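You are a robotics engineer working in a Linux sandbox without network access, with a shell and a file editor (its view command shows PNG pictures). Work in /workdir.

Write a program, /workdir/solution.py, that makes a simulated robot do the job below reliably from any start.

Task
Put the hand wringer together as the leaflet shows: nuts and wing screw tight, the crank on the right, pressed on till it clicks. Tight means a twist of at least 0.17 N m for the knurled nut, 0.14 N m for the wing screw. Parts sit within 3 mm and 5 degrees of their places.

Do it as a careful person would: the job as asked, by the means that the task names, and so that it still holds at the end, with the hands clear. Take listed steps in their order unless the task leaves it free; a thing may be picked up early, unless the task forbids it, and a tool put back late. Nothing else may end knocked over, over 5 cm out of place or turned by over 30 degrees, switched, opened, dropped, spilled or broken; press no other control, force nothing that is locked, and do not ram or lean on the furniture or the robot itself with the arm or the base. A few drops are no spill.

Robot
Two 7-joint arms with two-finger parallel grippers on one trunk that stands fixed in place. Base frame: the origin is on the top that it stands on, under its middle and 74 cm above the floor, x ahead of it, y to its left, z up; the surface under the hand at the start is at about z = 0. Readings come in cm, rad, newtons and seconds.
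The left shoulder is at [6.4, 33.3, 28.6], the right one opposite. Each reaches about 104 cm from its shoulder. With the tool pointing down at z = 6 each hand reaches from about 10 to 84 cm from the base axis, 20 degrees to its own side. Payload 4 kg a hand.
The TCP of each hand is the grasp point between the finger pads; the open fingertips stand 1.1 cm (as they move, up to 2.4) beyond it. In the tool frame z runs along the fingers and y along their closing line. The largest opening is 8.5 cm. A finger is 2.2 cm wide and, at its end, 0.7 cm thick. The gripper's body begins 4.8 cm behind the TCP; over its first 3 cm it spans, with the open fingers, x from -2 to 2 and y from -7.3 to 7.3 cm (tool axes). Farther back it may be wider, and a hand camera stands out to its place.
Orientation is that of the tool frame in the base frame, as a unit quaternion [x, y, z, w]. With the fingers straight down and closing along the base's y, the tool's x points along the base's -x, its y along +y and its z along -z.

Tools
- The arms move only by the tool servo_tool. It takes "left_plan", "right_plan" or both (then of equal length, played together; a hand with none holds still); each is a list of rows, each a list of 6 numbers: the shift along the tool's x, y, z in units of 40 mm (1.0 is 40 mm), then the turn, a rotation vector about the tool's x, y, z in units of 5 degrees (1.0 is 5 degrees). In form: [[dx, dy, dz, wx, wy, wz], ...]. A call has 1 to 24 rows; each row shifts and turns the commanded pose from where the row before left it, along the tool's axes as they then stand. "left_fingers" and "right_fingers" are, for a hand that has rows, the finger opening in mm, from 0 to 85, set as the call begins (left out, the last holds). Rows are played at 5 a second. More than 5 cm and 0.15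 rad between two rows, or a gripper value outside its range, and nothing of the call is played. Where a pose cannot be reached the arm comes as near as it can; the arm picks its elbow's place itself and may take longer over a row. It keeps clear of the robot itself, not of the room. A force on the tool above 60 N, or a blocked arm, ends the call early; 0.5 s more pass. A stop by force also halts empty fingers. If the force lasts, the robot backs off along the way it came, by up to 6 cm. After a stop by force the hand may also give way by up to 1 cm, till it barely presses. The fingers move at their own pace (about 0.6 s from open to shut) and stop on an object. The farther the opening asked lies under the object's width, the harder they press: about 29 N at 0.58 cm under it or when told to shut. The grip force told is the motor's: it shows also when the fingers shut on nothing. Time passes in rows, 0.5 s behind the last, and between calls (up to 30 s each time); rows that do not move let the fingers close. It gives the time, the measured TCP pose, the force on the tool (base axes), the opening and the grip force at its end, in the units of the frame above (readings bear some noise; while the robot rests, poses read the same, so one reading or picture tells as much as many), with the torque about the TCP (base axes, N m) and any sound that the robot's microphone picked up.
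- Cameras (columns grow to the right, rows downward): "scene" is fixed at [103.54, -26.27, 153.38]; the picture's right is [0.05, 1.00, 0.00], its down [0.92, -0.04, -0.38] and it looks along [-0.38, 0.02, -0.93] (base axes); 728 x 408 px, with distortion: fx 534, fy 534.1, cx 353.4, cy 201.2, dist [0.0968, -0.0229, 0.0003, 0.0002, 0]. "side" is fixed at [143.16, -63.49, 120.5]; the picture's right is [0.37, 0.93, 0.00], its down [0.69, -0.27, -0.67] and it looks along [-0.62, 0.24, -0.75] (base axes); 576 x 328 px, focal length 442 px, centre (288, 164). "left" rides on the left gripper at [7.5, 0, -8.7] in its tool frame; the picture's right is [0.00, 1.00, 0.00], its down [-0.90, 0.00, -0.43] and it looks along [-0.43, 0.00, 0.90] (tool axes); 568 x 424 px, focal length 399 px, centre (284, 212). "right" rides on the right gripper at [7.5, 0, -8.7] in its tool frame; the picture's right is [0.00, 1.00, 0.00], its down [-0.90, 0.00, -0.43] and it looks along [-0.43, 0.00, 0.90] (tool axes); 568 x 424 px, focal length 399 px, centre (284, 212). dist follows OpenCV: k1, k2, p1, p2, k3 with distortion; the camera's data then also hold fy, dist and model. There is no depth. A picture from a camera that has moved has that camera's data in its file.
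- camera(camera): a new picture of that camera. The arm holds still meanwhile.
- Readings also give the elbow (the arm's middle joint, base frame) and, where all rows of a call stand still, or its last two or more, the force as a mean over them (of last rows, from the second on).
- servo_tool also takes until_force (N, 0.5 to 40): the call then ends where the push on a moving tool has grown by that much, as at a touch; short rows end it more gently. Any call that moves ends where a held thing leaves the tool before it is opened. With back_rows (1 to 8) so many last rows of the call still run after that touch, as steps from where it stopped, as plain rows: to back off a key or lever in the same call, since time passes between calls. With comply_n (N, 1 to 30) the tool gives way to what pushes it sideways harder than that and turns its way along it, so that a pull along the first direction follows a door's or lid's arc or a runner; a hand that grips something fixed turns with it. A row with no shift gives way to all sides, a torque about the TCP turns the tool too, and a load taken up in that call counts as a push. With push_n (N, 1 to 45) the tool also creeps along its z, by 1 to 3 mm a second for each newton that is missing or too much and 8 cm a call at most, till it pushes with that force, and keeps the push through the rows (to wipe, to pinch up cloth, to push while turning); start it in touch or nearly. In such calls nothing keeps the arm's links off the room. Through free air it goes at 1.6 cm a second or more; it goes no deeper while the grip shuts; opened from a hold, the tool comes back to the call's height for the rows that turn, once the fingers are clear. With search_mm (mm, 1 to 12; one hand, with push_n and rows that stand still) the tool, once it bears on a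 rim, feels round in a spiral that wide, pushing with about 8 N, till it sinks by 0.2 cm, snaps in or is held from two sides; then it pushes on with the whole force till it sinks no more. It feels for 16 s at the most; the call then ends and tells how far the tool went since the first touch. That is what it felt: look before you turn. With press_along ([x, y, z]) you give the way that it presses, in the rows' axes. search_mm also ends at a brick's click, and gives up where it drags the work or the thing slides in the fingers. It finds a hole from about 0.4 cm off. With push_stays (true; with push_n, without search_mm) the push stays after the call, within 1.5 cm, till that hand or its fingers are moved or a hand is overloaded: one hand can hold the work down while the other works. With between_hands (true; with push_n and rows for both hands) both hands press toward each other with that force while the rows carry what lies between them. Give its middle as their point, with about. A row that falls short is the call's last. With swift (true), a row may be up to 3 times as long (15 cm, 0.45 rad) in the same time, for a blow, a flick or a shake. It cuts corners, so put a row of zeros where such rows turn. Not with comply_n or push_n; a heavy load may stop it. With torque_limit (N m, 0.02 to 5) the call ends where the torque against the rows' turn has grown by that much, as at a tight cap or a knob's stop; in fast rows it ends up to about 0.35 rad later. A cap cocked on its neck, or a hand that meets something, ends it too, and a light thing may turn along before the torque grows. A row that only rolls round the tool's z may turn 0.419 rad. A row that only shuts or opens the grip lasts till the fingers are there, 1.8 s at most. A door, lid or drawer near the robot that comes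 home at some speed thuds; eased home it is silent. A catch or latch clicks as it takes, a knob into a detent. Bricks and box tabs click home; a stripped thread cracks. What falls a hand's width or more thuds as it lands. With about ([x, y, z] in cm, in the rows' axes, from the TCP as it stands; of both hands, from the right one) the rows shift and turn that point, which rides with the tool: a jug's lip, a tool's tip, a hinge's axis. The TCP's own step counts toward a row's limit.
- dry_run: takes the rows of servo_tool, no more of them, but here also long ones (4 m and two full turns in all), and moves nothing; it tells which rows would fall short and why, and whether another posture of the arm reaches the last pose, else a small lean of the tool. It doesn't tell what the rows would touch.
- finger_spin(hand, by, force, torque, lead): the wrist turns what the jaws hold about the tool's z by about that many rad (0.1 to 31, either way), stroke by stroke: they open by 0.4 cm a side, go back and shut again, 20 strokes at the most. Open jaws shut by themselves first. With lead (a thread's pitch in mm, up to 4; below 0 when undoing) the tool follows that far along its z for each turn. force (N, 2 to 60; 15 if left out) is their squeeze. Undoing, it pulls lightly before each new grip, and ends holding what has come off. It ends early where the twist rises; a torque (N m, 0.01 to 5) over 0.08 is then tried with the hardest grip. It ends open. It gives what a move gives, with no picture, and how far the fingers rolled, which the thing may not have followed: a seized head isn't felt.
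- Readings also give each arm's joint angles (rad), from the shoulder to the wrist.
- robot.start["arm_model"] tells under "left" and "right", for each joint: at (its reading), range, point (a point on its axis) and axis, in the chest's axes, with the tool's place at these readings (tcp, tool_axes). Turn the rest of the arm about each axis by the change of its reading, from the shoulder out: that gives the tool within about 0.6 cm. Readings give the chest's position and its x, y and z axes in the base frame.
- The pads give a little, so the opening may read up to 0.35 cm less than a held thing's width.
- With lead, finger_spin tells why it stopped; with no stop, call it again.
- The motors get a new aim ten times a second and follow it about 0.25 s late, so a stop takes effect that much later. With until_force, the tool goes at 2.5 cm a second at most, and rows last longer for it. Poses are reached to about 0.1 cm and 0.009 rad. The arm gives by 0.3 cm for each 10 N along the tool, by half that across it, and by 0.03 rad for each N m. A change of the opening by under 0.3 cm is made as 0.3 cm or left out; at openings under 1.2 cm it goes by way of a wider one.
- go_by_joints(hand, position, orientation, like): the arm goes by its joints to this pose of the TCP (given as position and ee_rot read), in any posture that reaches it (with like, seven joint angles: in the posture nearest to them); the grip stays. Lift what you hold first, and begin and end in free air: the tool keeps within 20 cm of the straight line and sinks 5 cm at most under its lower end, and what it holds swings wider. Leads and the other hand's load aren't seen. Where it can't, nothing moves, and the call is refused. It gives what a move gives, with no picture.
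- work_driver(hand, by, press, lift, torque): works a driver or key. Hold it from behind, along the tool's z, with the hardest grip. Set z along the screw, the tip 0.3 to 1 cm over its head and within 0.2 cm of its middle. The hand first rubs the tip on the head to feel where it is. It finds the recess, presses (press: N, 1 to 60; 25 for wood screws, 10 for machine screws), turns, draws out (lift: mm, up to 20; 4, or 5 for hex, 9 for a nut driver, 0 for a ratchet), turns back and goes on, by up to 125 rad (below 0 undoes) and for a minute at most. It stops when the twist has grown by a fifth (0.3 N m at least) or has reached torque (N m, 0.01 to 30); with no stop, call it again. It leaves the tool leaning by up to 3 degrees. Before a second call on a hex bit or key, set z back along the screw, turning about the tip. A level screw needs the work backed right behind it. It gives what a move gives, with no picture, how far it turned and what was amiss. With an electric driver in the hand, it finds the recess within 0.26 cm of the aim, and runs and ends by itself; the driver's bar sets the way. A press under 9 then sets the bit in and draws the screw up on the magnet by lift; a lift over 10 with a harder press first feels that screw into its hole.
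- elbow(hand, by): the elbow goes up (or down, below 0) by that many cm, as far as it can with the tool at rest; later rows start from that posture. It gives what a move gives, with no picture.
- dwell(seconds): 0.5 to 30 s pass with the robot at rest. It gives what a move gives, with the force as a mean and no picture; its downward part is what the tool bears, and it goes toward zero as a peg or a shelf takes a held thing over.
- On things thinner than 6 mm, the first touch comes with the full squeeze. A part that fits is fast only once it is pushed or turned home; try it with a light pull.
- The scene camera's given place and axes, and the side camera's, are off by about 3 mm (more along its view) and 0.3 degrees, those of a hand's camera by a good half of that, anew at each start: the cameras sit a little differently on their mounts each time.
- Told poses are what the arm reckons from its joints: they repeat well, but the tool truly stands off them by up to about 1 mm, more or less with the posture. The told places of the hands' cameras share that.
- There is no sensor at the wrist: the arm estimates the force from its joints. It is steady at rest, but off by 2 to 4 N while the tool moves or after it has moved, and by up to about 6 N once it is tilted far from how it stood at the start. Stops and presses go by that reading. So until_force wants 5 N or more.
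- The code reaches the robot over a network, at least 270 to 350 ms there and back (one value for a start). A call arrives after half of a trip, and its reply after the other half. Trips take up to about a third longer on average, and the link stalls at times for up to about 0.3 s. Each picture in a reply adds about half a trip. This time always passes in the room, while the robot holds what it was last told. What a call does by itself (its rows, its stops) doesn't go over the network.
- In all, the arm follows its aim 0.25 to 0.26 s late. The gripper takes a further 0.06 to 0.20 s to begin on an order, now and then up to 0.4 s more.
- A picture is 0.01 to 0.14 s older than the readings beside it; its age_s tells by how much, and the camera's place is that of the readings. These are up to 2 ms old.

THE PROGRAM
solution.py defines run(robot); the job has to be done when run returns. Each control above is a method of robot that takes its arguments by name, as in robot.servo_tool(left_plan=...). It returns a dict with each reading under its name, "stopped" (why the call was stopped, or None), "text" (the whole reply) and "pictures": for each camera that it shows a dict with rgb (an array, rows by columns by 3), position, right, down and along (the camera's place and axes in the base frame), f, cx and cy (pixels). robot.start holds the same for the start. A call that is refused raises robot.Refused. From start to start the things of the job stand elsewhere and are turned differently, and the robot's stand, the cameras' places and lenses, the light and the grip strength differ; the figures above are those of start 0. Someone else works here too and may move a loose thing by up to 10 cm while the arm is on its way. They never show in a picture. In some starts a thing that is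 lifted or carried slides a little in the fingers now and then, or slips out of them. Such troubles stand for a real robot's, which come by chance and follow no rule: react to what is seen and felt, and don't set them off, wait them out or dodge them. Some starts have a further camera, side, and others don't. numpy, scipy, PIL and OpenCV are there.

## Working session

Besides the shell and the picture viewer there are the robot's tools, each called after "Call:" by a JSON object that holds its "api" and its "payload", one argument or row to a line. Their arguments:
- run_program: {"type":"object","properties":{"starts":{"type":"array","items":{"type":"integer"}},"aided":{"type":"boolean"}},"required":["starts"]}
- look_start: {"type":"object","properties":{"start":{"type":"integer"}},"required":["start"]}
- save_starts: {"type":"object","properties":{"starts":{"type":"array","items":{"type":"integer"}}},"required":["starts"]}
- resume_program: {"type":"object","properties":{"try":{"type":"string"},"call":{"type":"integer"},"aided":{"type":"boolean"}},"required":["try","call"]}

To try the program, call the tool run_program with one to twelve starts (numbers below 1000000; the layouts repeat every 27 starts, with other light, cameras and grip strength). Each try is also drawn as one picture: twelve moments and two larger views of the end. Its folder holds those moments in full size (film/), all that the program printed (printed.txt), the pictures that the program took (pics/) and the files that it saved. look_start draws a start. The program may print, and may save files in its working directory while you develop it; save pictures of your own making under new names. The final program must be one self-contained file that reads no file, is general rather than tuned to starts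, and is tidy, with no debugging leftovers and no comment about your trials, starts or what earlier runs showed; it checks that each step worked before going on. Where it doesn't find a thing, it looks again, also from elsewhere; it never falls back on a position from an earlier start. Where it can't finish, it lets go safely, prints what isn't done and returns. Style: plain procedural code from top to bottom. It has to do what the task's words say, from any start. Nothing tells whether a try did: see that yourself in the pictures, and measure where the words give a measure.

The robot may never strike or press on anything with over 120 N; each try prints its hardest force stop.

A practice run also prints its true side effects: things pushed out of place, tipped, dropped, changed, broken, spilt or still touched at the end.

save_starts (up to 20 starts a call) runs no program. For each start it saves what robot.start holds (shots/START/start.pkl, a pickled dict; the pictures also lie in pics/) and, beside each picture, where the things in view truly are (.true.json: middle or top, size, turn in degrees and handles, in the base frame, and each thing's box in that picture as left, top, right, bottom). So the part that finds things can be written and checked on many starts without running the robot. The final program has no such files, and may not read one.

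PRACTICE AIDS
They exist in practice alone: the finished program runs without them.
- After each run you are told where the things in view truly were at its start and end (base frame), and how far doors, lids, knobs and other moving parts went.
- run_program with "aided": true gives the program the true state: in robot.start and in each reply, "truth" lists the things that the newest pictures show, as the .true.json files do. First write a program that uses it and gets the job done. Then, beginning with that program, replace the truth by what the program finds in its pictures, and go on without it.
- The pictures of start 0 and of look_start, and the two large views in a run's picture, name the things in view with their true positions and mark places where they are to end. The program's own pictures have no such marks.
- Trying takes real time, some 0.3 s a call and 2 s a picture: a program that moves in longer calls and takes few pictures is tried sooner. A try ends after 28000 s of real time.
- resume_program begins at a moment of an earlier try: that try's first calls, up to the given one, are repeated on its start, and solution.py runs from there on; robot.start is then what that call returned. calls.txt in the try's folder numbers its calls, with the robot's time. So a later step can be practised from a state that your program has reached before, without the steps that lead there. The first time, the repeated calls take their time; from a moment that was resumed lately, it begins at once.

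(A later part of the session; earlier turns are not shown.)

```bash
cd /workdir && cat src/c_*.py src/d_*.py
```

```text
# ---------------------------------------------------------------- finding shapes in pictures

# hue from and to (degrees), least and most saturation, least and most brightness (the table's is 1)
COLOURS = {'green': (95, 175, .14, 1, .1, 2), 'red': (345, 374, .33, 1, .15, 2), 'blue': (195, 240, .2, 1, .1, 2),
           'orange': (14, 36, .3, 1, .3, 2), 'brass': (30, 62, .38, 1, .15, 2), 'wood': (22, 56, .17, .75, .4, 2),
           'black': (0, 360, 0, .25, 0, .56), 'pale': (0, 360, 0, .22, .45, 9)}


def view_of(shot, bodies):
    """A picture without its distortion, its camera, and the bodies of the robot that stand in it."""
    rgb, focal, centre = shot['rgb'], shot['f'], np.array([shot['cx'], shot['cy']]) - .5
    if 'dist' in shot:
        lens = np.array([[focal, 0, centre[0]], [0, shot.get('fy', focal), centre[1]], [0, 0, 1]])
        grid = cv2.initUndistortRectifyMap(lens, np.array(shot['dist']), None, np.c_[lens[:, 0], (0, focal, 0), lens[:, 2]],
                                           rgb.shape[1::-1], cv2.CV_32FC1)
        rgb = cv2.remap(rgb, *grid, cv2.INTER_CUBIC, borderMode=cv2.BORDER_REPLICATE)
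    image = cv2.GaussianBlur(rgb.astype(np.float32), (0, 0), .7)
    pixels = image[::3, ::3].reshape(-1, 3)
    grey = pixels[(np.ptp(pixels, axis=1) < .25 * pixels.max(1)) & (pixels.max(1) > 70)]
    white = np.median(grey, 0) if len(grey) > 200 else np.full(3, 180.)
    change = np.hypot(*[np.linalg.norm(np.gradient(image, axis=axis), axis=2) for axis in (0, 1)])
    axes = Rotation.from_matrix(np.array([shot['right'], shot['down'], shot['along']]).T).as_matrix()
    hsv = cv2.cvtColor(image / np.float32(white), cv2.COLOR_RGB2HSV)
    grain = max(2., 2 * np.median(change[image.min(2) < 245]))
    corners = cv2.cornerMinEigenVal(hsv[..., 2], 3) > .0003
    window = (int(8 * focal / max(shot['position'][2], 20)),) * 2
    printed = cv2.blur(np.float32(corners & (hsv[..., 1] < .3) & (hsv[..., 2] > .6)), window) > .17
    return Record(image=image, hsv=hsv, grain=grain, printed=printed, focal=focal, centre=centre,
                  size=np.array(rgb.shape[1::-1]), T=pose(shot['position'], axes), bodies=bodies)


def project(view, points):
    seen = apply(inv(view.T), points)
    return seen[:, :2] / np.maximum(seen[:, 2:], .1) * view.focal + view.centre


def on_level(view, pixels, z):
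    rays = np.c_[(pixels - view.centre) / view.focal, np.ones(len(pixels))] @ view.T[:3, :3].T
    return view.T[:3, 3] + rays * (z - view.T[2, 3]) / np.minimum(rays[:, 2:], -.05)


def in_sight(view, points, others=()):
    pixels = project(view, points)
    seen = ((pixels > 4) & (pixels < view.size - 5)).all(1)
    seen[seen] = ~hidden(points[seen], view.T[:3, 3], view.bodies + list(others))
    return seen


def coloured(view, colour, pixels):
    columns, rows = np.round(pixels).astype(int).T
    if colour == 'print':
        return view.printed[rows, columns]
    first, last, *limits = COLOURS[colour]
    hue, saturation, value = view.hsv[rows, columns].T
    return (((hue - first) % 360 <= last - first) & (saturation >= limits[0]) & (saturation <= limits[1])
            & (value >= limits[2]) & (value <= limits[3]))


def facing(form, eye):
    """The edge points that make an outline or a sharp edge toward the eye."""
    one, other = ((eye - form.points) * form.ones).sum(1), ((eye - form.points) * form.others).sum(1)
    return np.flatnonzero((one * other < 0) | (form.sharp & (one > 0) & (other > 0)))


def outline(view, form, T, others):
    some = facing(form, apply(inv(T), view.T[:3, 3]))
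    return some[in_sight(view, apply(T, form.points[some]), [(form, T)] + list(others))]


def nearest_edges(view, form, T, some, reach):
    """For each edge point: the way across its edge in the picture, how far off an edge shows, and how clearly."""
    pixels = project(view, apply(T, form.points[some]))
    along = unit(project(view, apply(T, form.points[some] + .01 * form.tangents[some])) - pixels)
    across = np.c_[along[:, 1], -along[:, 0]]
    steps = np.arange(-np.ceil(reach) - 1, np.ceil(reach) + 1.1, .5)
    lines = [cv2.remap(view.image, np.float32((pixels + side * along)[:, None] + steps[:, None] * across[:, None]),
                       None, cv2.INTER_LINEAR, borderMode=cv2.BORDER_REPLICATE) for side in (-1.5, 0, 1.5)]
    change = np.linalg.norm(sum(lines)[:, 2:] - sum(lines)[:, :-2], axis=2) / 3
    askew = np.linalg.norm(lines[2] - lines[0], axis=2)[:, 2:-2] / 3
    before, peak, after, steps = change[:, :-2], change[:, 1:-1], change[:, 2:], steps[2:-2]
    clear = np.where((peak > before) & (peak >= after) & (peak > view.grain) & (askew < .6 * peak), peak, 0)
    best = np.arange(len(some)), (clear / (clear + 12) * np.exp(-.5 * (steps / reach) ** 2)).argmax(1)
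    offsets = steps[best[1]] + .25 * (before - after)[best] / np.minimum((before + after - 2 * peak)[best], -1e-6)
    return across, np.where(clear[best] > 0, offsets, 0), clear[best] / (clear[best] + 8)


def pixels_per_cm(view, form, T):
    return view.focal / np.linalg.norm(apply(T, form.middle) - view.T[:3, 3])


def fit(form, T, views, slack, others=(), reach=.5, pivot=None):
    """Moves a shape onto its edges in the views. slack: how far it may be off along and about the pivot's axes."""
    pivot = T if pivot is None else pivot
    stiffness, step = np.diag(1 / np.maximum(slack, 1e-3) ** 2), np.zeros(6)

    def placed(change):
        return pivot @ twist(change) @ inv(pivot) @ T

    for stage, share in enumerate((1, .7, .45, .25, .12, 0)):
        if stage % 3 == 0:
            outlines = [(view, outline(view, form, placed(step), others)) for view in views]
        rows = []
        for view, some in outlines:
            if len(some) > 3:
                span = max(1.5, share * reach * pixels_per_cm(view, form, T))
                across, offsets, weights = nearest_edges(view, form, placed(step), some, span)
                at = np.array([(project(view, apply(placed(step + nudge), form.points[some])) * across).sum(1)
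                               for nudge in np.r_[np.zeros((1, 6)), np.eye(6) * .01]])
                rows.append(np.c_[(at[1:] - at[0]).T / .01, offsets, weights * min(1, 9 / np.sqrt(len(some))),
                                  np.full(len(some), span)])
        if not rows:
            break
        slopes, (offsets, weights, spans) = np.concatenate(rows)[:, :6], np.concatenate(rows)[:, 6:].T
        change = np.zeros(6)
        for width in (1, .5, .3):
            trusted = slopes.T * (weights ** 2 / (1 + ((offsets - slopes @ change) / (width * spans)) ** 2))
            change = np.linalg.solve(trusted @ slopes + stiffness, trusted @ offsets - stiffness @ step)
        step = step + change
    return placed(step)


def support(form, T, views, others=(), colour=None, across=(0, 0, 0)):
    """How well the views bear a shape out, from 0 to 1, and how much of its outline they have in sight.

    With across, edges that run that way do not count."""
    found, tinted, in_view = [], [], 0.
    for view in views:
        some = outline(view, form, T, others)
        if len(some) > 3:
            span = 1 + .03 * pixels_per_cm(view, form, T)
            _, offsets, weights = nearest_edges(view, form, T, some, span)
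            found += list(((weights > 0) & (np.abs(offsets) < span))[np.abs(form.tangents[some] @ (across @ T[:3, :3])) < .7])
            in_view = max(in_view, len(some) / len(facing(form, apply(inv(T), view.T[:3, 3]))))
            if colour:
                points = apply(T, form.inner)
                tinted += list(coloured(view, colour, project(view, points[in_sight(view, points, others)])))
    if not found:
        return 0., 0.
    return np.mean(found) * (min(1., np.mean(tinted) / .75) if len(tinted) > 5 else 1.), in_view


def edge_pixels(view):
    """The edges of a picture: pixels, and the way they run."""
    slopes = [np.int16(cv2.Sobel(view.image, cv2.CV_32F, *order)) for order in ((1, 0), (0, 1))]
    rows, columns = np.nonzero(cv2.Canny(*slopes, 5 * view.grain, 8 * view.grain, L2gradient=True))
    dx, dy = (slope[rows, columns].astype(float) for slope in slopes)
    channel = np.arange(len(rows)), (dx ** 2 + dy ** 2).argmax(1)
    return np.c_[columns, rows].astype(float), unit(np.c_[-dy[channel], dx[channel]])


def candidates(sort, rest, views, centre, span, others, count):
    """The likeliest poses of a shape that rests so, within span of the centre, by its level edges and its colour."""
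    form = sort.form
    cell = float(np.clip(form.radius / 20, .16, .35))
    some = facing(form, apply(inv(rest), (0, 0, 1000)))
    some = some[~hidden(form.points[some], apply(inv(rest), (0, 0, 1000)), [(form, np.eye(4))])]
    tangents = form.tangents[some] @ rest[:3, :3].T
    level = np.random.default_rng(0).permutation(np.flatnonzero(np.abs(tangents[:, 2]) < .3))[:90]
    edges, ways = apply(rest, form.points[some][level]), bearing_of(tangents[level].T)
    inner = apply(rest, form.inner[:0 if sort.colour == 'pale' else 24])
    points, layer = np.r_[edges, inner], max(1.5, form.radius / 6)
    heights = np.r_[np.round(edges[:, 2] * 2) / 2, np.round(inner[:, 2] / layer) * layer]
    border = int(np.linalg.norm(points[:, :2], axis=1).max() / cell) + 2
    inside = 2 * int(span / cell) + 1
    size, corner = inside + 2 * border, np.array(centre[:2]) - (inside // 2 + border) * cell
    grid = corner + cell * np.indices((size, size)).reshape(2, -1).T
    coarse = corner + 4 * cell * (np.indices((size // 4 + 1,) * 2).reshape(2, -1).T + .5)
    maps = {}
    for z in set(heights):
        hits, looks = np.zeros((13, size, size), np.uint8), np.zeros((size, size), np.uint8)
        for view in views:
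            seen = in_sight(view, np.c_[coarse, np.full(len(coarse), z)], others).reshape(size // 4 + 1, -1)
            seen = seen.repeat(4, 0).repeat(4, 1)[:size, :size]
            looks += seen
            if z in heights[:len(edges)]:
                if not hasattr(view, 'edges'):
                    view.edges = edge_pixels(view)
                spots = on_level(view, view.edges[0], z)
                runs = bearing_of((on_level(view, view.edges[0] + view.edges[1], z) - spots).T) / 15
                i, j = np.round((spots[:, :2] - corner) / cell).astype(int).T
                keep = (i >= 0) & (j >= 0) & (i < size) & (j < size)
                marks = np.zeros((12, size, size), np.uint8)
                for side in (-.5, .5):
                    marks[np.round(runs[keep] + side).astype(int) % 12, i[keep], j[keep]] = 1
                hits[:12] += np.array([cv2.dilate(mark, np.ones((3, 3))) for mark in marks]) * seen
            if z in heights[len(edges):]:
                pixels = project(view, np.c_[grid[seen.ravel()], np.full(seen.sum(), z)])
                hits[12][seen] += coloured(view, sort.colour, np.clip(pixels, 0, view.size - 1))
        maps[z] = np.uint8((hits + np.float32(.1)) / (looks + np.float32(.3)) * 40)
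    turns = sort.turns if rest[2, 2] > .99 else 1
    yaws = np.arange(0, 360 / turns, np.degrees(1.5 / (border - 2))) if turns else [0.]
    best, best_yaw = np.zeros((inside, inside), np.uint16), np.zeros((inside, inside))
    for yaw in yaws:
        score = np.zeros((inside, inside), np.uint16)
        cues = np.r_[np.round((ways + yaw) / 15).astype(int) % 12, np.full(len(inner), 12)]
        cells = np.round(apply(turn(z=yaw), points)[:, :2] / cell).astype(int) + border
        for (i, j), z, cue in zip(cells, heights, cues):
            score += maps[z][cue, i:i + inside, j:j + inside] * np.uint8(3 if cue == 12 else 1)
        best_yaw[score > best] = yaw
        best = np.maximum(best, score)
    poses = []
    for _ in range(count):
        i, j = np.unravel_index(best.argmax(), best.shape)
        poses.append(shift(*(corner + cell * (np.array([i, j]) + border))) @ turn(z=best_yaw[i, j]) @ rest)
        clear = int(min(1.5, form.radius) / cell)
        best[max(0, i - clear):i + clear + 1, max(0, j - clear):j + clear + 1] = 0
    return poses


ON_TABLE = (1, 1, .02, .1, .1, 15)


def settled(sort, T, views, others, reach=.5, slack=ON_TABLE):
    """A resting shape fitted to the views: its support, how much of it is in sight, and its pose."""
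    T = fit(sort.form, T, views, slack, others, reach, pose(apply(T, sort.form.middle)))
    return *support(sort.form, T, views, others, sort.colour), T


def all_pixels(view, stride=1):
    return np.indices(view.size[::-1])[::-1, ::stride, ::stride].transpose(1, 2, 0)


def patches(view, colour, known, others):
    """Where the view shows patches of a colour, apart from the known bodies: on the table or on the others."""
    grid, eye = all_pixels(view, 2), view.T[:3, 3]
    mask = np.uint8(coloured(view, colour, grid.reshape(-1, 2))).reshape(grid.shape[:2])
    cell = 2 * eye[2] / view.focal
    kernel = np.ones((int(.5 / cell) + 1,) * 2, np.uint8)
    mask = cv2.morphologyEx(mask, cv2.MORPH_CLOSE, kernel)
    mask[mask > 0] = ~hidden(on_level(view, grid[mask > 0], 0), eye, view.bodies + known)
    _, _, sizes, centres = cv2.connectedComponentsWithStats(cv2.morphologyEx(mask, cv2.MORPH_OPEN, kernel))
    spots = []
    for area, centre in zip(sizes[1:, 4] * cell ** 2, centres[1:]):
        if .7 < area < 90:
            ray = np.linspace(eye, on_level(view, 2 * centre[None], 0)[0], 200)[1:]
            spots.append(ray[~hidden(ray, eye, others)][-1] + 1.2 * unit(ray[0] - ray[1]))
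    return spots


def cue_maps(view, colour, point, others):
    """How far each pixel is from an edge, for eight ways that it may run, and from the colour; and whether
    something hides what lies there as deep in the picture as the point."""
    (pixels, runs), (breadth, height), coarse = edge_pixels(view), view.size, all_pixels(view, 4)
    marks, (columns, rows) = np.ones((9, height, breadth), np.uint8), np.int32(pixels.T)
    for side in (-.5, .5):
        marks[np.round(bearing_of(runs.T) / 22.5 + side).astype(int) % 8, rows, columns] = 0
    marks[8] = ~coloured(view, colour, all_pixels(view).reshape(-1, 2)).reshape(height, breadth)
    rays = np.insert((coarse.reshape(-1, 2) - view.centre) / view.focal, 2, 1, axis=1)
    covered = hidden(apply(view.T, rays * apply(inv(view.T), point)[2]), view.T[:3, 3], view.bodies + others)
    covered = covered.reshape(coarse.shape[:2]).repeat(4, 0).repeat(4, 1)[:height, :breadth]
    covered[[0, -1]], covered[:, [0, -1]] = True, True
    return np.array([cv2.distanceTransform(mark, cv2.DIST_L2, 3) for mark in marks]), covered


def likeness(form, some, axes, middles, view, maps, blur):
    """For many poses of a shape at once: how near these points of its edges come to edges and to its colour."""
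    offsets, eyes = form.points[some] - form.middle, ((view.T[:3, 3] - middles)[:, None] @ axes)[:, 0]
    one, other = (eyes @ faces[some].T - dot(offsets, faces[some]).T for faces in (form.ones, form.others))
    shown = (one * other < 0) | (form.sharp[some] & (one > 0) & (other > 0))
    to_camera = axes.transpose(0, 2, 1) @ view.T[:3, :3]
< truncated lines 261-305 >
....as_matrix())


def width(hand):
    return W.reply[hand + '_width']


def call(control, **arguments):
    W.reply = {**W.reply, **getattr(W.robot, control)(**arguments)}
    W.clicked = W.clicked or bool(re.search(r'heard:.*(snap|click)', W.reply['text']))
    return W.reply


def arm_bodies(hand):
    joints = [W.shoulder[hand] * (1, 1, 0), W.shoulder[hand], np.array(W.reply[hand + '_elbow']),
              apply(tool(hand), (0, 0, -WRIST))]
    return [(LIMB, pose(start + unit(end - start) * along) @ aligned(end - start))
            for start, end in zip(joints, joints[1:]) for along in np.linspace(0, np.linalg.norm(end - start) - 12, 3)]


def robot_bodies():
    return [(TRUNK, np.eye(4))] + [body for hand in HANDS for body in arm_bodies(hand) + [hand_at(width(hand), tool(hand))]]


def named(name):
    return next(thing for thing in W.things if thing.name == name)


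def body_of(thing):
    return thing.sort.form, thing.T


def bodies(*but):
    """The things whose places are known."""
    return [body_of(thing) for thing in W.things if thing.T is not None and not thing.astray and not any(thing is one for one in but)]


def obstacles(hand, *but):
    far = other_hand(hand)
    return (bodies(W.held[hand], *but) + [(TRUNK, np.eye(4)), hand_at(width(far), tool(far))]
            + arm_bodies(far) + arm_bodies(hand)[:3])


def picture(camera):
    shot = call('camera', camera=camera)['pictures'][camera]
    view = view_of(shot, robot_bodies())
    view.camera = camera
    if camera in HANDS:
        view.tool = view.T @ inv(CAMERA)
        view.T = view.tool @ W.mount[camera]
    return view


def posture(hand, T):
    """For these tool poses, with the elbow up: the wrist, its distance from the shoulder, and the way the forearm points."""
    wrist = T[..., :3, 3] - WRIST * T[..., :3, 2]
    line = unit(wrist - W.shoulder[hand])
    length = dot(line, wrist - W.shoulder[hand])
    cosine = np.clip((FOREARM ** 2 + length ** 2 - UPPER_ARM ** 2) / (2 * FOREARM * length), -1, 1)
    return wrist, length, line * cosine - unit((0, 0, 1) - line * line[..., 2:]) * np.sqrt(1 - cosine ** 2)


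def off_walls(hand, T, swivel=16):
    """Whether the wrist and the elbow, also if it swivels, keep off the walls behind the wringer and the robot."""
    wrist, _, forearm = posture(hand, T)
    line = unit(wrist - W.shoulder[hand])
    along = line * dot(line, forearm)
    joints = [wrist - FOREARM * (along + np.cos(angle) * (forearm - along) + np.sin(angle) * np.cross(line, forearm))
              for angle in np.radians([-swivel, 0, swivel])]
    return (apply(inv(W.frame.T), joints + [wrist])[..., :2] < (90, 39)).all((0, -1))


def raise_elbow(hand):
    """The elbow lags when the arm swings round; this brings it back over the line from shoulder to wrist."""
    wrist, _, forearm = posture(hand, tool(hand))
    if np.linalg.norm(wrist - FOREARM * forearm - W.reply[hand + '_elbow']) > 5:
        call('elbow', hand=hand, by=30)


def reaches(hand, T):
    """Whether the arm takes these tool poses at ease and has not missed them before."""
    x, z = T[..., :3, 0], T[..., :3, 2]
    wrist, length, forearm = posture(hand, T)
    bend = dot(forearm, z)
    downward = dot(unit(z - forearm * bend), unit(forearm * forearm[..., 2:] - (0, 0, 1)))
    easy = ((25.5 < length) & (length < 72.7) & (-.41 < bend) & (bend < .96) & (downward > -.3)
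            & (dot(unit(forearm - z * bend), x) > -.87) & (dot(wrist[..., :2], wrist[..., :2]) > 10.5 ** 2))[..., 0]
    easy = easy & off_walls(hand, T)
    for which, missed in W.missed:
        if which == hand:
            easy = easy & (np.abs((T - missed) * (1, 1, 1, .05)).max((-2, -1)) > .14)
    return easy


def twisted(hand, T):
    """How far round the wrist is rolled in these tool poses, from 0 to 1."""
    return (1 - dot(unit(T[..., :2, 3] - W.shoulder[hand][:2]), unit(T[..., :2, 0]))[..., 0]) / 2


def to_polar(hand, T):
    """A tool pose as azimuth about the arm's base, radius, height, lean (two angles) and roll."""
    offset = T[:2, 3] - W.shoulder[hand][:2]
    local = turn(z=-bearing_of(offset)) @ T
    lean = aligned(-local[:3, 2])
    return np.r_[bearing_of(offset), np.linalg.norm(offset), T[2, 3], steps_of(lean)[3:5],
                 bearing_of((inv(lean) @ local)[:3, 0])]


def from_polar(hand, place):
    azimuth, radius, height, lean_x, lean_y, roll = place
    return (shift(*W.shoulder[hand][:2]) @ turn(z=azimuth) @ shift(radius, 0, height) @ turn(lean_x, lean_y)
            @ turn(z=roll) @ DOWN)


def straight(start, end, step=3.5):
    """The poses of a straight move, a row apart."""
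    change = steps_of(inv(start) @ end)
    count = int(max(np.linalg.norm(change[:3]) / step, np.linalg.norm(change[3:]) / min(8, 5 * step)) + .999) or 1
    return [start @ twist(change * (i + 1) / count) for i in range(count)]


def swung(hand, start, end, step=4.4):
    """The poses of a move round the arm's own base, between two polar places."""
    change = np.abs(end - start)
    length = np.linalg.norm([np.radians(change[0]) * max(start[1], end[1]), change[1], change[2]])
    count = int(max(length / step, (abs(end[0] - start[0] + end[5] - start[5]) + change[3] + change[4]
                                   + change[0] * np.radians(np.abs(np.r_[start[3:5], end[3:5]]).max())) / 8)) + 1
    return [from_polar(hand, start + (end - start) * (i + 1) / count) for i in range(count)]


def rows_of(start, path):
    return [(steps_of(inv(A) @ B) / (4, 4, 4, 5, 5, 5)).tolist() for A, B in zip([start] + path, path)]


def can_follow(hand, path):
    some = [path[i] for i in sorted(set(np.linspace(len(path) - 1, 0, 24).round().astype(int)))]
    try:
        return 'fall short' not in W.robot.dry_run(**{hand + '_plan': rows_of(tool(hand), some)})['text']
    except W.robot.Refused:
        return False


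def follow_load(hand):
    """Keeps track of the held thing; raises Mishap if it has left the fingers."""
    thing = W.held[hand]
    if thing:
        thing.T = tool(hand) @ thing.grip
        if width(hand) < thing.width - .45 or 'left the tool' in str(W.reply['stopped']):
            thing.grip, thing.astray, W.held[hand] = None, True, None
            raise Mishap(f'the {thing.name} has slipped out of the fingers')


def play(hand, path, opening=None, **options):
    """Moves the tool through the poses, ending with a short row. True if it got to the last."""
    if opening is not None:
        options[hand + '_fingers'] = float(np.clip(opening * 10, 0, 85))
    back = steps_of(inv(path[-1]) @ ([tool(hand)] + path)[-2])
    size = max(np.linalg.norm(back[:3]) / .25, np.linalg.norm(back[3:]) / 1.3)
    if size > 1.9:
        path = path[:-1] + [path[-1] @ twist(back / size), path[-1]]
    rows = rows_of(tool(hand), path)
    for first in range(0, len(path), 24):
        reply = call('servo_tool', **{hand + '_plan': rows[first:first + 24]}, **options)
        follow_load(hand)
        distance, angle = apart(tool(hand), path[first:first + 24][-1])
        if reply['stopped'] or distance > 1 or angle > 3:
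            return False
    return True


def move(hand, T, step=3.5, **options):
    return play(hand, straight(tool(hand), T, step), **options)


def lift(hand, by, step=2):
    return move(hand, shift(z=by) @ tool(hand), step)


def clearance(T, opening, others, load=None, enough=1.):
    """The room that the hand, and the (shape, grip) that it carries, have at this pose."""
    moving = [hand_at(opening, T)] + ([(load[0], T @ load[1])] if load else [])
    return min(min(gap(body, others, enough), apply(body[1], body[0].corners)[:, 2].min() + .2) for body in moving)


def fall_risk(hand, places):
    """What a way through these polar places costs with a load: it is better low, beside the frame and off the table's edge."""
    azimuth, radius, z = np.concatenate([np.linspace(a, b, 8) for a, b in zip(places, places[1:])])[:, :3].T
    spots = np.c_[radius * np.cos(np.radians(azimuth)), radius * np.sin(np.radians(azimuth)), z] + W.shoulder[hand] * (1, 1, 0)
    x, y, z = apply(inv(W.frame.T), spots[1:]).T
    over = (np.abs(x) < 18) & (np.abs(y) < 10)
    return np.linalg.norm(np.diff(spots, axis=0), axis=1) @ (z / 4 + 4 * over + np.maximum(z / 3 - 22 - y, 0) ** 2)


def routes(hand, goal, opening):
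    """Free ways for the hand from where it is to the goal: plain ones, low before high, and then winding ones."""
    held, ends = W.held[hand], (tool(hand), goal)
    load, others = held and (held.sort.form, held.grip), obstacles(hand)
    rooms = [clearance(T, opening, others, load, 1.5) - .1 for T in ends]
    if rooms[1] < 0:
        return
    start, end = (to_polar(hand, T) for T in ends)
    chance, tried = np.random.default_rng(0), {}

    def roomy(T):
        need = min([1.3] + [room + .05 * apart(T, one)[0] for room, one in zip(rooms, ends)])
        return (need < 1.3 or off_walls(hand, T)) and clearance(T, opening, others, load, need) >= need

    def free(a, b):
        if (*a, *b) not in tried:
            shares = chance.permutation(np.linspace(0, 1, 2 * len(swung(hand, a, b)) + 2)[1:])
            tried[(*a, *b)] = all(roomy(from_polar(hand, a + (b - a) * share)) for share in shares)
        return tried[(*a, *b)]

    def through(places):
        legs = [swung(hand, a, b, 2.8 if held else 4.4) for a, b in zip(places, places[1:]) if np.abs(a - b).max() > .01]
        return [T for leg in legs for T in leg + leg[-1:]][:-1] or [goal]

    def raised(place, height):
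        higher = [np.r_[place[0], place[1] + pull, max(height, place[2]), place[3:]]
                  for pull in sorted(np.arange(-21, 21.5, 1.5), key=abs)]
        return next((one for one in higher if reaches(hand, from_polar(hand, one))), place)

    plain, corners = [[start, end]], box(range(-36, 45, 8), (-17, -12, -5, 4, 12, 16), (0,)) if held else []
    for height in (1, 10, 13, 16, 20, 28, 34, 40):
        first, last = raised(start, height), raised(end, height)
        plain.append([start, first, last, end])
        for corner in corners if height < 28 else ():
            corner = apply(W.frame.T, corner) + (0, 0, (first[2] + last[2]) / 2)
            before, after = (np.linalg.norm(corner - T[:3, 3]) for T in ends)
            place = np.r_[to_polar(hand, pose(corner) @ DOWN)[:3], (after * start + before * end)[3:] / (before + after)]
            plain.append([start, first, place, last, end])
    for places in sorted(plain, key=lambda places: fall_risk(hand, places) + 5 * len(places)) if held else plain:
        if (len(places) < 5 or reaches(hand, from_polar(hand, places[2]))) and all(map(free, places, places[1:])):
            yield through(places)
    trees = [[start]], [[end]]
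    for trial in range(600):
        tree, facing_tree = trees[trial % 2], trees[1 - trial % 2]
        stem = tree[chance.integers(len(tree))]
        place = stem[-1] + chance.uniform() * ((0, 0, 16, 0, 0, 0) + chance.normal(size=6) * (10, 7, 8, 12, 12, 35))
        if place[2] < 48 and abs(place[5]) < 170 and reaches(hand, from_polar(hand, place)) and free(stem[-1], place):
            tree.append(stem + [place])
            other = max(facing_tree, key=lambda way: way[-1][2] + 15 * chance.uniform())
            if free(place, other[-1]):
                yield through((tree[-1] + other[::-1])[::1 - 2 * (trial % 2)])


def travel(hand, goal, opening=None, beyond=()):
    """Takes the hand to the goal through free air, if it can also go on from there to the poses beyond.

    Near a wall it goes in short stages, and minds the elbow before each."""
    raise_elbow(hand)
    ways = itertools.islice(routes(hand, goal, max(width(hand), opening or 0)), 3)
    path = next((path for path in ways if can_follow(hand, path + list(beyond))), None)
    while path:
        count = max(4, np.argmin(np.r_[off_walls(hand, np.array(path), 45), False]))
        if not play(hand, path[:count], opening):
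            lift(hand, 2)
            break
        path = path[count:]
        raise_elbow(hand)
        if not path:
            return True
    W.missed.append((hand, goal))
    return False


PARKED = {'right': (-40, 29, 42, 0, 0, 0), 'left': (-5, 36, 38, 0, 0, 0)}


def unfold(hand):
    """Parks an arm in its plain posture, from high in the air."""
    goal, model = from_polar(hand, PARKED[hand]), W.model[hand]
    like = [np.radians(PARKED[hand][0]) * np.sign(model['axis'][0][2]), 0, 0, 1.5, 0, 1.6, 0]
    call('go_by_joints', hand=hand, position=goal[:3, 3].tolist(), like=like,
         orientation=Rotation.from_matrix(goal[:3, :3]).as_quat().tolist())


def park(hand):
    """Takes an arm out of the way; if the other one hems it in, that one first."""
    for rise in (0, 4, 6):
        for which in (hand, other_hand(hand)):
            goal = from_polar(which, PARKED[which])
            if apart(tool(which), goal)[0] < 1 or (not rise or lift(which, rise)) and travel(which, goal):
                if which == hand:
                    return
    raise Stuck(f'the {hand} arm finds no way back')


def crossed(hand, T):
    """Whether the arm would lie across the other one at this tool pose, as seen from above."""
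    lines = [np.linspace((W.shoulder[which], wrist), (wrist, end[:3, 3]), 9).reshape(-1, 3)[:, :2]
             for which, end in ((hand, T), (other_hand(hand), tool(other_hand(hand)))) for wrist in [apply(end, (0, 0, -WRIST))]]
    return np.linalg.norm(lines[0][::2, None] - lines[1], axis=2).min() < 13


def look(hand, points, distance, but=(), leans=(0, 20, 40), seen_from=(), keep_off=()):
    """Brings the hand's camera to where it sees the points best from a new side. True if it got there."""
    middle, others, far = (points.min(0) + points.max(0)) / 2, obstacles(hand) + list(keep_off), other_hand(hand)
    here, options, ranked = to_polar(hand, tool(hand)), [], []
    for lean in leans:
        for way, roll in itertools.product(range(0, 360, 45 if lean else 360), range(0, 360, 30)):
            T = pose(middle) @ turn(z=way) @ turn(y=lean) @ turn(z=roll - way) @ DOWN
            T = T @ pose(-apply(CAMERA, distance * unit((0, -.17, 1))))
            side = unit(apply(T, CAMERA[:3, 3]) - middle)
            if reaches(hand, T) and not crossed(hand, T) and all(side @ unit(eye - middle) < .87 for eye in seen_from):
                options.append((lean / 200 + abs(to_polar(hand, T)[5] - here[5]) / 1500, T))
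    screens = bodies(*but) + [(TRUNK, np.eye(4)), hand_at(width(far), tool(far))] + arm_bodies(far) + arm_bodies(hand)[:3]
    for cost, T in sorted(options, key=lambda option: option[0]):
        if len(ranked) > 2 and cost > sorted(option[0] for option in ranked)[2]:
            break
        if clearance(T, OPEN, others, enough=2) >= 2:
            lens = Record(T=T @ CAMERA, bodies=[hand_at(OPEN, T)], **W.lens)
            ranked.append((cost + 1 - in_sight(lens, points, screens).mean(), T))
    return any(travel(hand, T, OPEN) for _, T in sorted(ranked, key=lambda option: option[0])[:5])
```

```bash
cd /workdir && sed -n 255,293p src/c_*.py; sed -n 1,16p src/d_*.py; cat src/e_*.py
```

```text
def likeness(form, some, axes, middles, view, maps, blur):
    """For many poses of a shape at once: how near these points of its edges come to edges and to its colour."""
    offsets, eyes = form.points[some] - form.middle, ((view.T[:3, 3] - middles)[:, None] @ axes)[:, 0]
    one, other = (eyes @ faces[some].T - dot(offsets, faces[some]).T for faces in (form.ones, form.others))
    shown = (one * other < 0) | (form.sharp[some] & (one > 0) & (other > 0))
    to_camera = axes.transpose(0, 2, 1) @ view.T[:3, :3]
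    seen, runs = (offsets - eyes[:, None]) @ to_camera, form.tangents[some] @ to_camera
    flat = seen[..., :2] / seen[..., 2:]
    columns, rows = np.clip(flat * view.focal + view.centre + .5, 0, view.size - 1).astype(int).transpose(2, 0, 1)
    way = np.round(bearing_of((runs[..., :2] - flat * runs[..., 2:]).T).T / 22.5).astype(int) % 8
    edge, tint = (1 / (1 + (maps[0][cue, rows, columns] * seen[..., 2] / view.focal / blur) ** 2) for cue in (way, 8))
    edge, tint = np.where(maps[1][rows, columns], .4, (edge, tint))
    return ((edge * shown).sum(1) / (shown.sum(1) + 1) + .3) * tint.mean(1)


def tumbled(sort, T, views, others):
    """A part near T that may lie askew, a small one any way up: its support, how much is in sight, and its pose."""
    form, chance, middle = sort.form, np.random.default_rng(0), apply(T, sort.form.middle)
    maps = [cue_maps(view, sort.colour, middle, others) for view in views]
    some, count = chance.permutation(len(form.points))[:120], 1500
    axes = Rotation.from_rotvec(chance.normal(size=(count, 3)) * (9 if form.radius < 6 else .12)).as_matrix() @ T[:3, :3]
    middles, best = middle + chance.normal(size=(count, 3)) * .6, []
    for blur in np.geomspace(.8, .08, 16):
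        family, count = 1 + 1600 // count, int(count * .72)
        strides = chance.normal(size=(len(axes), family, 6)) * chance.uniform(0, blur, (len(axes), family, 1))
        strides[:, 0] = 0
        middles = (middles[:, None] + strides[..., :3]).reshape(-1, 3)
        axes = Rotation.from_rotvec(strides[..., 3:].reshape(-1, 3) * 1.5 / form.radius).as_matrix() @ axes.repeat(family, 0)
        scores = sum(likeness(form, some, axes, middles, view, cues, blur) for view, cues in zip(views, maps))
        scores -= np.maximum(-(axes[:, 2] @ (form.points[some] - form.middle).T).min(1) - middles[:, 2], 0)
        heirs = scores.reshape(-1, family).argmax(1) + np.arange(0, len(scores), family)
        heirs = heirs[np.argsort(-scores[heirs])[:count]]
        axes, middles = axes[heirs], middles[heirs]
    for rotation, middle in zip(axes, middles):
        T = fit(form, pose(middle, rotation) @ pose(-form.middle), views, (.2, .2, .2, 5, 5, 5), others, .2, pose(middle))
        best.append((*support(form, T, views, others, sort.colour), T))
    return max(best, key=lambda one: one[0])


# ---------------------------------------------------------------- the robot

# What the program knows: the last reply, where the cameras sit, what the hands hold, and the things.
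W = Record(robot=None, reply=None, shoulder={}, mount={}, held={}, missed=[], things=[], frame=None, clicked=False)


def other_hand(hand):
    return HANDS[1 - HANDS.index(hand)]


def tool(hand):
    return pose(W.reply[hand + '_position'], Rotation.from_quat(W.reply[hand + '_ee_rot']).as_matrix())


def width(hand):
    return W.reply[hand + '_width']
# ---------------------------------------------------------------- finding the things

def add_thing(name, T=None):
    W.things.append(Record(name=name, sort=KINDS[name], T=T, fixed=not KINDS[name].holds, grip=None, astray=False,
                           askew=False, origin=None))
    return W.things[-1]


def calibrate(hand, shot):
    """Finds how the camera sits on its mount, from the open fingers' pads in its picture."""
    view, y = view_of(shot, []), width(hand) / 2
    pads = shape(mirrored([finger(y, y + .155, 1.09, 1.09), finger(y + .155, y + .665, 1.09)], 'y'), spacing=.12)
    x, inner = pads.points[:, 0], np.abs(pads.points[:, 1]) < y + .01
    pads = only(pads, np.where(inner, (pads.points[:, 2] > -2.4) & (x < .8), x > .95))
    view.T = CAMERA
    T = np.eye(4)
    for reach in (.45, .25):
        T = fit(pads, T, [view], (.17, .17, .25, .1, .1, .1), reach=reach, pivot=CAMERA)
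    W.mount[hand] = inv(T) @ CAMERA
    W.lens = dict(focal=view.focal, centre=view.centre, size=view.size)


def begin(robot):
    W.robot, W.reply, W.model = robot, robot.start, robot.start['arm_model']
    W.things, W.missed, W.frame = [], [], None
    for hand in HANDS:
        W.shoulder[hand] = np.array([*W.model[hand]['point'][0][:2], 0]) + W.reply['chest position']
        W.held[hand] = None
        calibrate(hand, robot.start['pictures'][hand])


def patch(x, y, half_x, half_y):
    """Points on the table round a place given in the wringer's axes."""
    return apply(W.frame.T, box(np.linspace(x - half_x, x + half_x, 7), np.linspace(y - half_y, y + half_y, 5), (1.,)))


def middle_of(thing):
    return apply(thing.T, thing.sort.form.middle)


def search(thing, views, centre, span, rests=None, reach=.5, count=5):
    """The best place for a thing within span of the centre, and its support."""
    sort, others, best = thing.sort, bodies(thing), (0., None)
    for rest in rests or sort.ready:
        for T in candidates(sort, rest, views, centre, span, others, count):
            for way in (0, 180) if sort.mark else (0,):
                score, in_view, found = settled(sort, T @ turn(z=way), views, others, reach)
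                if sort.mark:
                    score *= .6 + .5 * support(sort.mark, found, views, others)[0]
                if score > best[0] and in_view > .6 and overlap((sort.form, found), others) < .12:
                    best = score, found
    return best


def find_frame(views):
    """Finds the wringer's frame and the leaflet, which stands behind it."""
    frame, leaflet = add_thing('frame'), add_thing('leaflet')
    score, frame.T = search(frame, views[-1:], (45, -15), 70, reach=1.2)
    if score < .3:
        score, frame.T = search(frame, views, (45, -15), 70, reach=1.2, count=10)
    if score < .2:
        raise Stuck('the frame is not to be seen')
    W.frame = frame
    find_leaflet(leaflet, views, W.frame.T[:2, 3], 55)
    if apply(inv(W.frame.T), middle_of(leaflet))[1] < 0:
        W.frame.T = W.frame.T @ turn(z=180)


def find_leaflet(leaflet, views, centre, span):
    others = bodies(leaflet)
    found = [settled(leaflet.sort, T, views, others, 2.5)
             for T in candidates(leaflet.sort, leaflet.sort.ready[0], views, centre, span, others, 10)]
    found = [one for one in found if apply(inv(one[2]), W.frame.T[:3, 3])[1] < 0 and one[1] > .4]
    if not found:
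        raise Stuck('the leaflet is not to be seen')
    leaflet.T = max(found, key=lambda one: one[0])[2]
    log('leaflet', max(found, key=lambda one: one[0])[:2], _loc(leaflet.T))


def nearer_hand(point):
    return min(HANDS, key=lambda hand: abs(np.linalg.norm((point - W.shoulder[hand])[:2]) - 45))


def look_round(places, distance, **options):
    """Pictures of the table at places in the wringer's axes, each by the hand that is better placed for it."""
    views, leaflet = [], W.things[1]
    for hand in HANDS:
        for place in places:
            points = patch(*place)
            x, y, _ = apply(inv(leaflet.T), points).T
            points = points[(y < -1) | (np.abs(x) > 23)]
            if len(points) > 3 and hand == nearer_hand(points.mean(0)):
                park(other_hand(hand))
                if look(hand, points, distance, [] if any(place[:2]) else [W.frame], **options):
                    views.append(picture(hand))
    return views


SURVEY = [(x, y, 16, 10) for x, y in ((0, 0), (0, 15), (-30, 6), (-30, -17), (0, -19), (30, -19), (32, 0), (32, 15))] \
    + [(18, 12, 8, 6)]
ROUND_FRAME = [(x, y, 8, 4) for x in (-10, 10) for y in (-9, 9)] + [(x, 0, 4, 8) for x in (-19, 19)]


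def possible(thing, T):
    """Whether a thing could lie so: over the table, borne by something, and not inside anything."""
    body, others = (thing.sort.form, T), bodies(thing)
    lowest = apply(T, thing.sort.form.corners)[:, 2].min()
    return lowest > -.5 and min(lowest, gap(body, others)) < .6 and overlap(body, others) < .15


def guesses(thing, views, centre, span):
    """Poses in which the views may show a thing within span of the centre, the likelier first."""
    sort, others = thing.sort, bodies(thing)
    found, spots = [search(thing, views, centre, span, [*sort.ready, *sort.rests], count=3 + span // 12)], []
    known = [body_of(one) for one in W.things if one.T is not None and not one.astray
             and one.sort.colour in (sort.colour, 'print', 'wood' if sort.colour in ('orange', 'brass') else None)]
    for view in views if sort.form.radius < 6 else ():
        for spot in patches(view, sort.colour, known, others):
            x, y, z = apply(inv(W.frame.T), spot)
            on_base = abs(x) < 17.2 and abs(y) < 9.2 and z < 5.6
            if abs(x) < 76 and -29 < y < 47 and not on_base and all(np.linalg.norm(spot - one) > 2 for one in spots):
                spots.append(spot)
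    for spot in sorted(spots, key=lambda spot: np.linalg.norm(spot - centre))[:4 + span // 8]:
        near = sorted((view for view in views if in_sight(view, spot[None], others)[0]),
                      key=lambda view: np.linalg.norm(view.T[:3, 3] - spot))
        if near:
            score, in_view, T = tumbled(sort, pose(spot - sort.form.middle), near[:3], others)
            found.append((score * min(1, in_view + .4) * (.9 if possible(thing, T) else .7), T))
    log('  guesses', thing.name, span, [(round(float(score), 2), apply(inv(W.frame.T) @ T, sort.form.middle).round(1).tolist()) for score, T in found if T is not None])
    return [T for score, T in sorted(found, key=lambda one: -one[0])
            if score > .3 and overlap((sort.form, T), others) < .5]


def inspect(thing, guess):
    """Looks closely, from three sides, whether a thing is near that pose, and how it lies."""
    sort, others, points, views = thing.sort, bodies(thing), apply(guess, thing.sort.form.inner), []
    hand = nearer_hand(points.mean(0))
    for hand in (hand, other_hand(hand)):
        while len(views) < 3:
            park(other_hand(hand))
            if not look(hand, points, 18 + 1.5 * sort.form.radius, [thing], (0, 20, 40, 55), [view.T[:3, 3] for view in views]):
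                break
            views.append(picture(hand))
        if len(views) > 1:
            break
    if not views:
        return False
    askew, in_view, T = tumbled(sort, guess, views, others)
    level, rest = search(thing, views, apply(T, sort.form.middle), 2.5, [*sort.ready, *sort.rests], .3, 3)
    log('  inspect', thing.name, len(views), 'askew', askew, in_view, _loc(T), 'level', level, rest is not None and _loc(rest))
    if level > max(.45, askew - .1):
        thing.T, thing.astray, thing.askew = rest, False, False
    elif askew > .45 and in_view > .25 and possible(thing, T):
        thing.T, thing.astray, thing.askew = T, False, True
    else:
        return False
    _truth([thing.name])
    return True


def try_out(thing, poses, tried):
    """Inspects the poses whose places have not been tried yet. True if the thing is at one of them."""
    for T in poses:
        spot = apply(T, thing.sort.form.middle)
        if all(np.linalg.norm(spot - one) > 1.5 for one in tried):
            tried.append(spot)
            if inspect(thing, T):
                return True
    return False


def find_again(thing, views):
    """Looks for a thing that is not where it was: from above, then further round, then about the frame."""
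    last, centre, thing.astray = thing.T, middle_of(thing), True
    x, y, _ = apply(inv(W.frame.T), centre)
    tried = []
    for places, span, leans in (([(x, y, 12, 12)], 15, (0, 20)),
                                ([(x + dx, y + dy, 12, 9) for dx in (-12, 12) for dy in (-9, 9)], 28, (0, 20, 40)),
                                (SURVEY, 80, (0, 20, 40)), (ROUND_FRAME, 30, (40, 55))):
        views = views + look_round(places, 36, leans=leans)
        tried = tried if span != 30 else []
        if try_out(thing, guesses(thing, views, centre, span)[:3] + [last] * (span > 15), tried):
            return
    raise Stuck(f'the {thing.name} is nowhere to be seen')


def take_stock(views):
    """Places the parts that the views show plainly, and then inspects the likely places of the others."""
    for closely in (False, True):
        for thing in [thing for thing in W.things if thing.T is None]:
            if closely:
                try_out(thing, guesses(thing, views, W.frame.T[:3, 3], 58)[:3], [])
            else:
                score, T = search(thing, views, W.frame.T[:2, 3], 58)
                log('found', thing.name, round(score, 2), _loc(T) if T is not None else None)
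                thing.T = T if score > .55 else None
            if thing.T is not None and thing.T[2, 3] > 2 and thing.name in STANDS:
                add_thing(STANDS[thing.name], shift(z=-thing.T[2, 3]) @ thing.T)


def survey():
    """Finds the frame and all the parts."""
    views = [view_of(shot, robot_bodies()) for shot in W.robot.start['pictures'].values()]
    for hand in ('left', 'right'):
        unfold(hand)
    views.append(picture('scene'))
    find_frame(views)
    close = look_round(SURVEY, 40)
    for reach in (1.2, .4):
        W.frame.T = settled(W.frame.sort, W.frame.T, [view for view in close if view.camera == 'right'], [], reach)[2]
    log('frame', _dv.fmt(W.frame.T))
    find_leaflet(W.things[1], views + close, W.things[1].T[:2, 3], 25)
    for name, sort in KINDS.items():
        for _ in range((name in PAIRS) + 1 if sort.holds else 0):
            add_thing(name)
    take_stock(close)
    if any(thing.T is None for thing in W.things):
        take_stock(close + look_round([(x + 5, y - 4, 12, 8) for x, y, _, _ in SURVEY], 32, leans=(20, 40)))
    missing = [thing.name for thing in W.things if thing.T is None]
    if missing:
        raise Stuck('not found: ' + ', '.join(missing))


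def check_round(thing, view):
    """Refits a thing and its neighbours to a close view. False if any of them had gone from its place."""
    gone = []
    for one in loose():
        if one is thing or gap(body_of(thing), [body_of(one)], 7) < 7:
            score, in_view, T = settled(one.sort, one.T, [view], bodies(one), slack=(.3, .3, .02, .1, .1, 3))
            log('  check', one.name, round(score, 2), round(in_view, 2), steps_of(inv(one.T) @ T).round(2))
            if score > .4 and (one is thing or in_view > .8):
                one.T = T
            elif score < (.4 if one is thing else .2) and in_view > (.2 if one is thing else .6):
                gone.append(one)
    for one in gone:
        find_again(one, [view])
    return not gone
```

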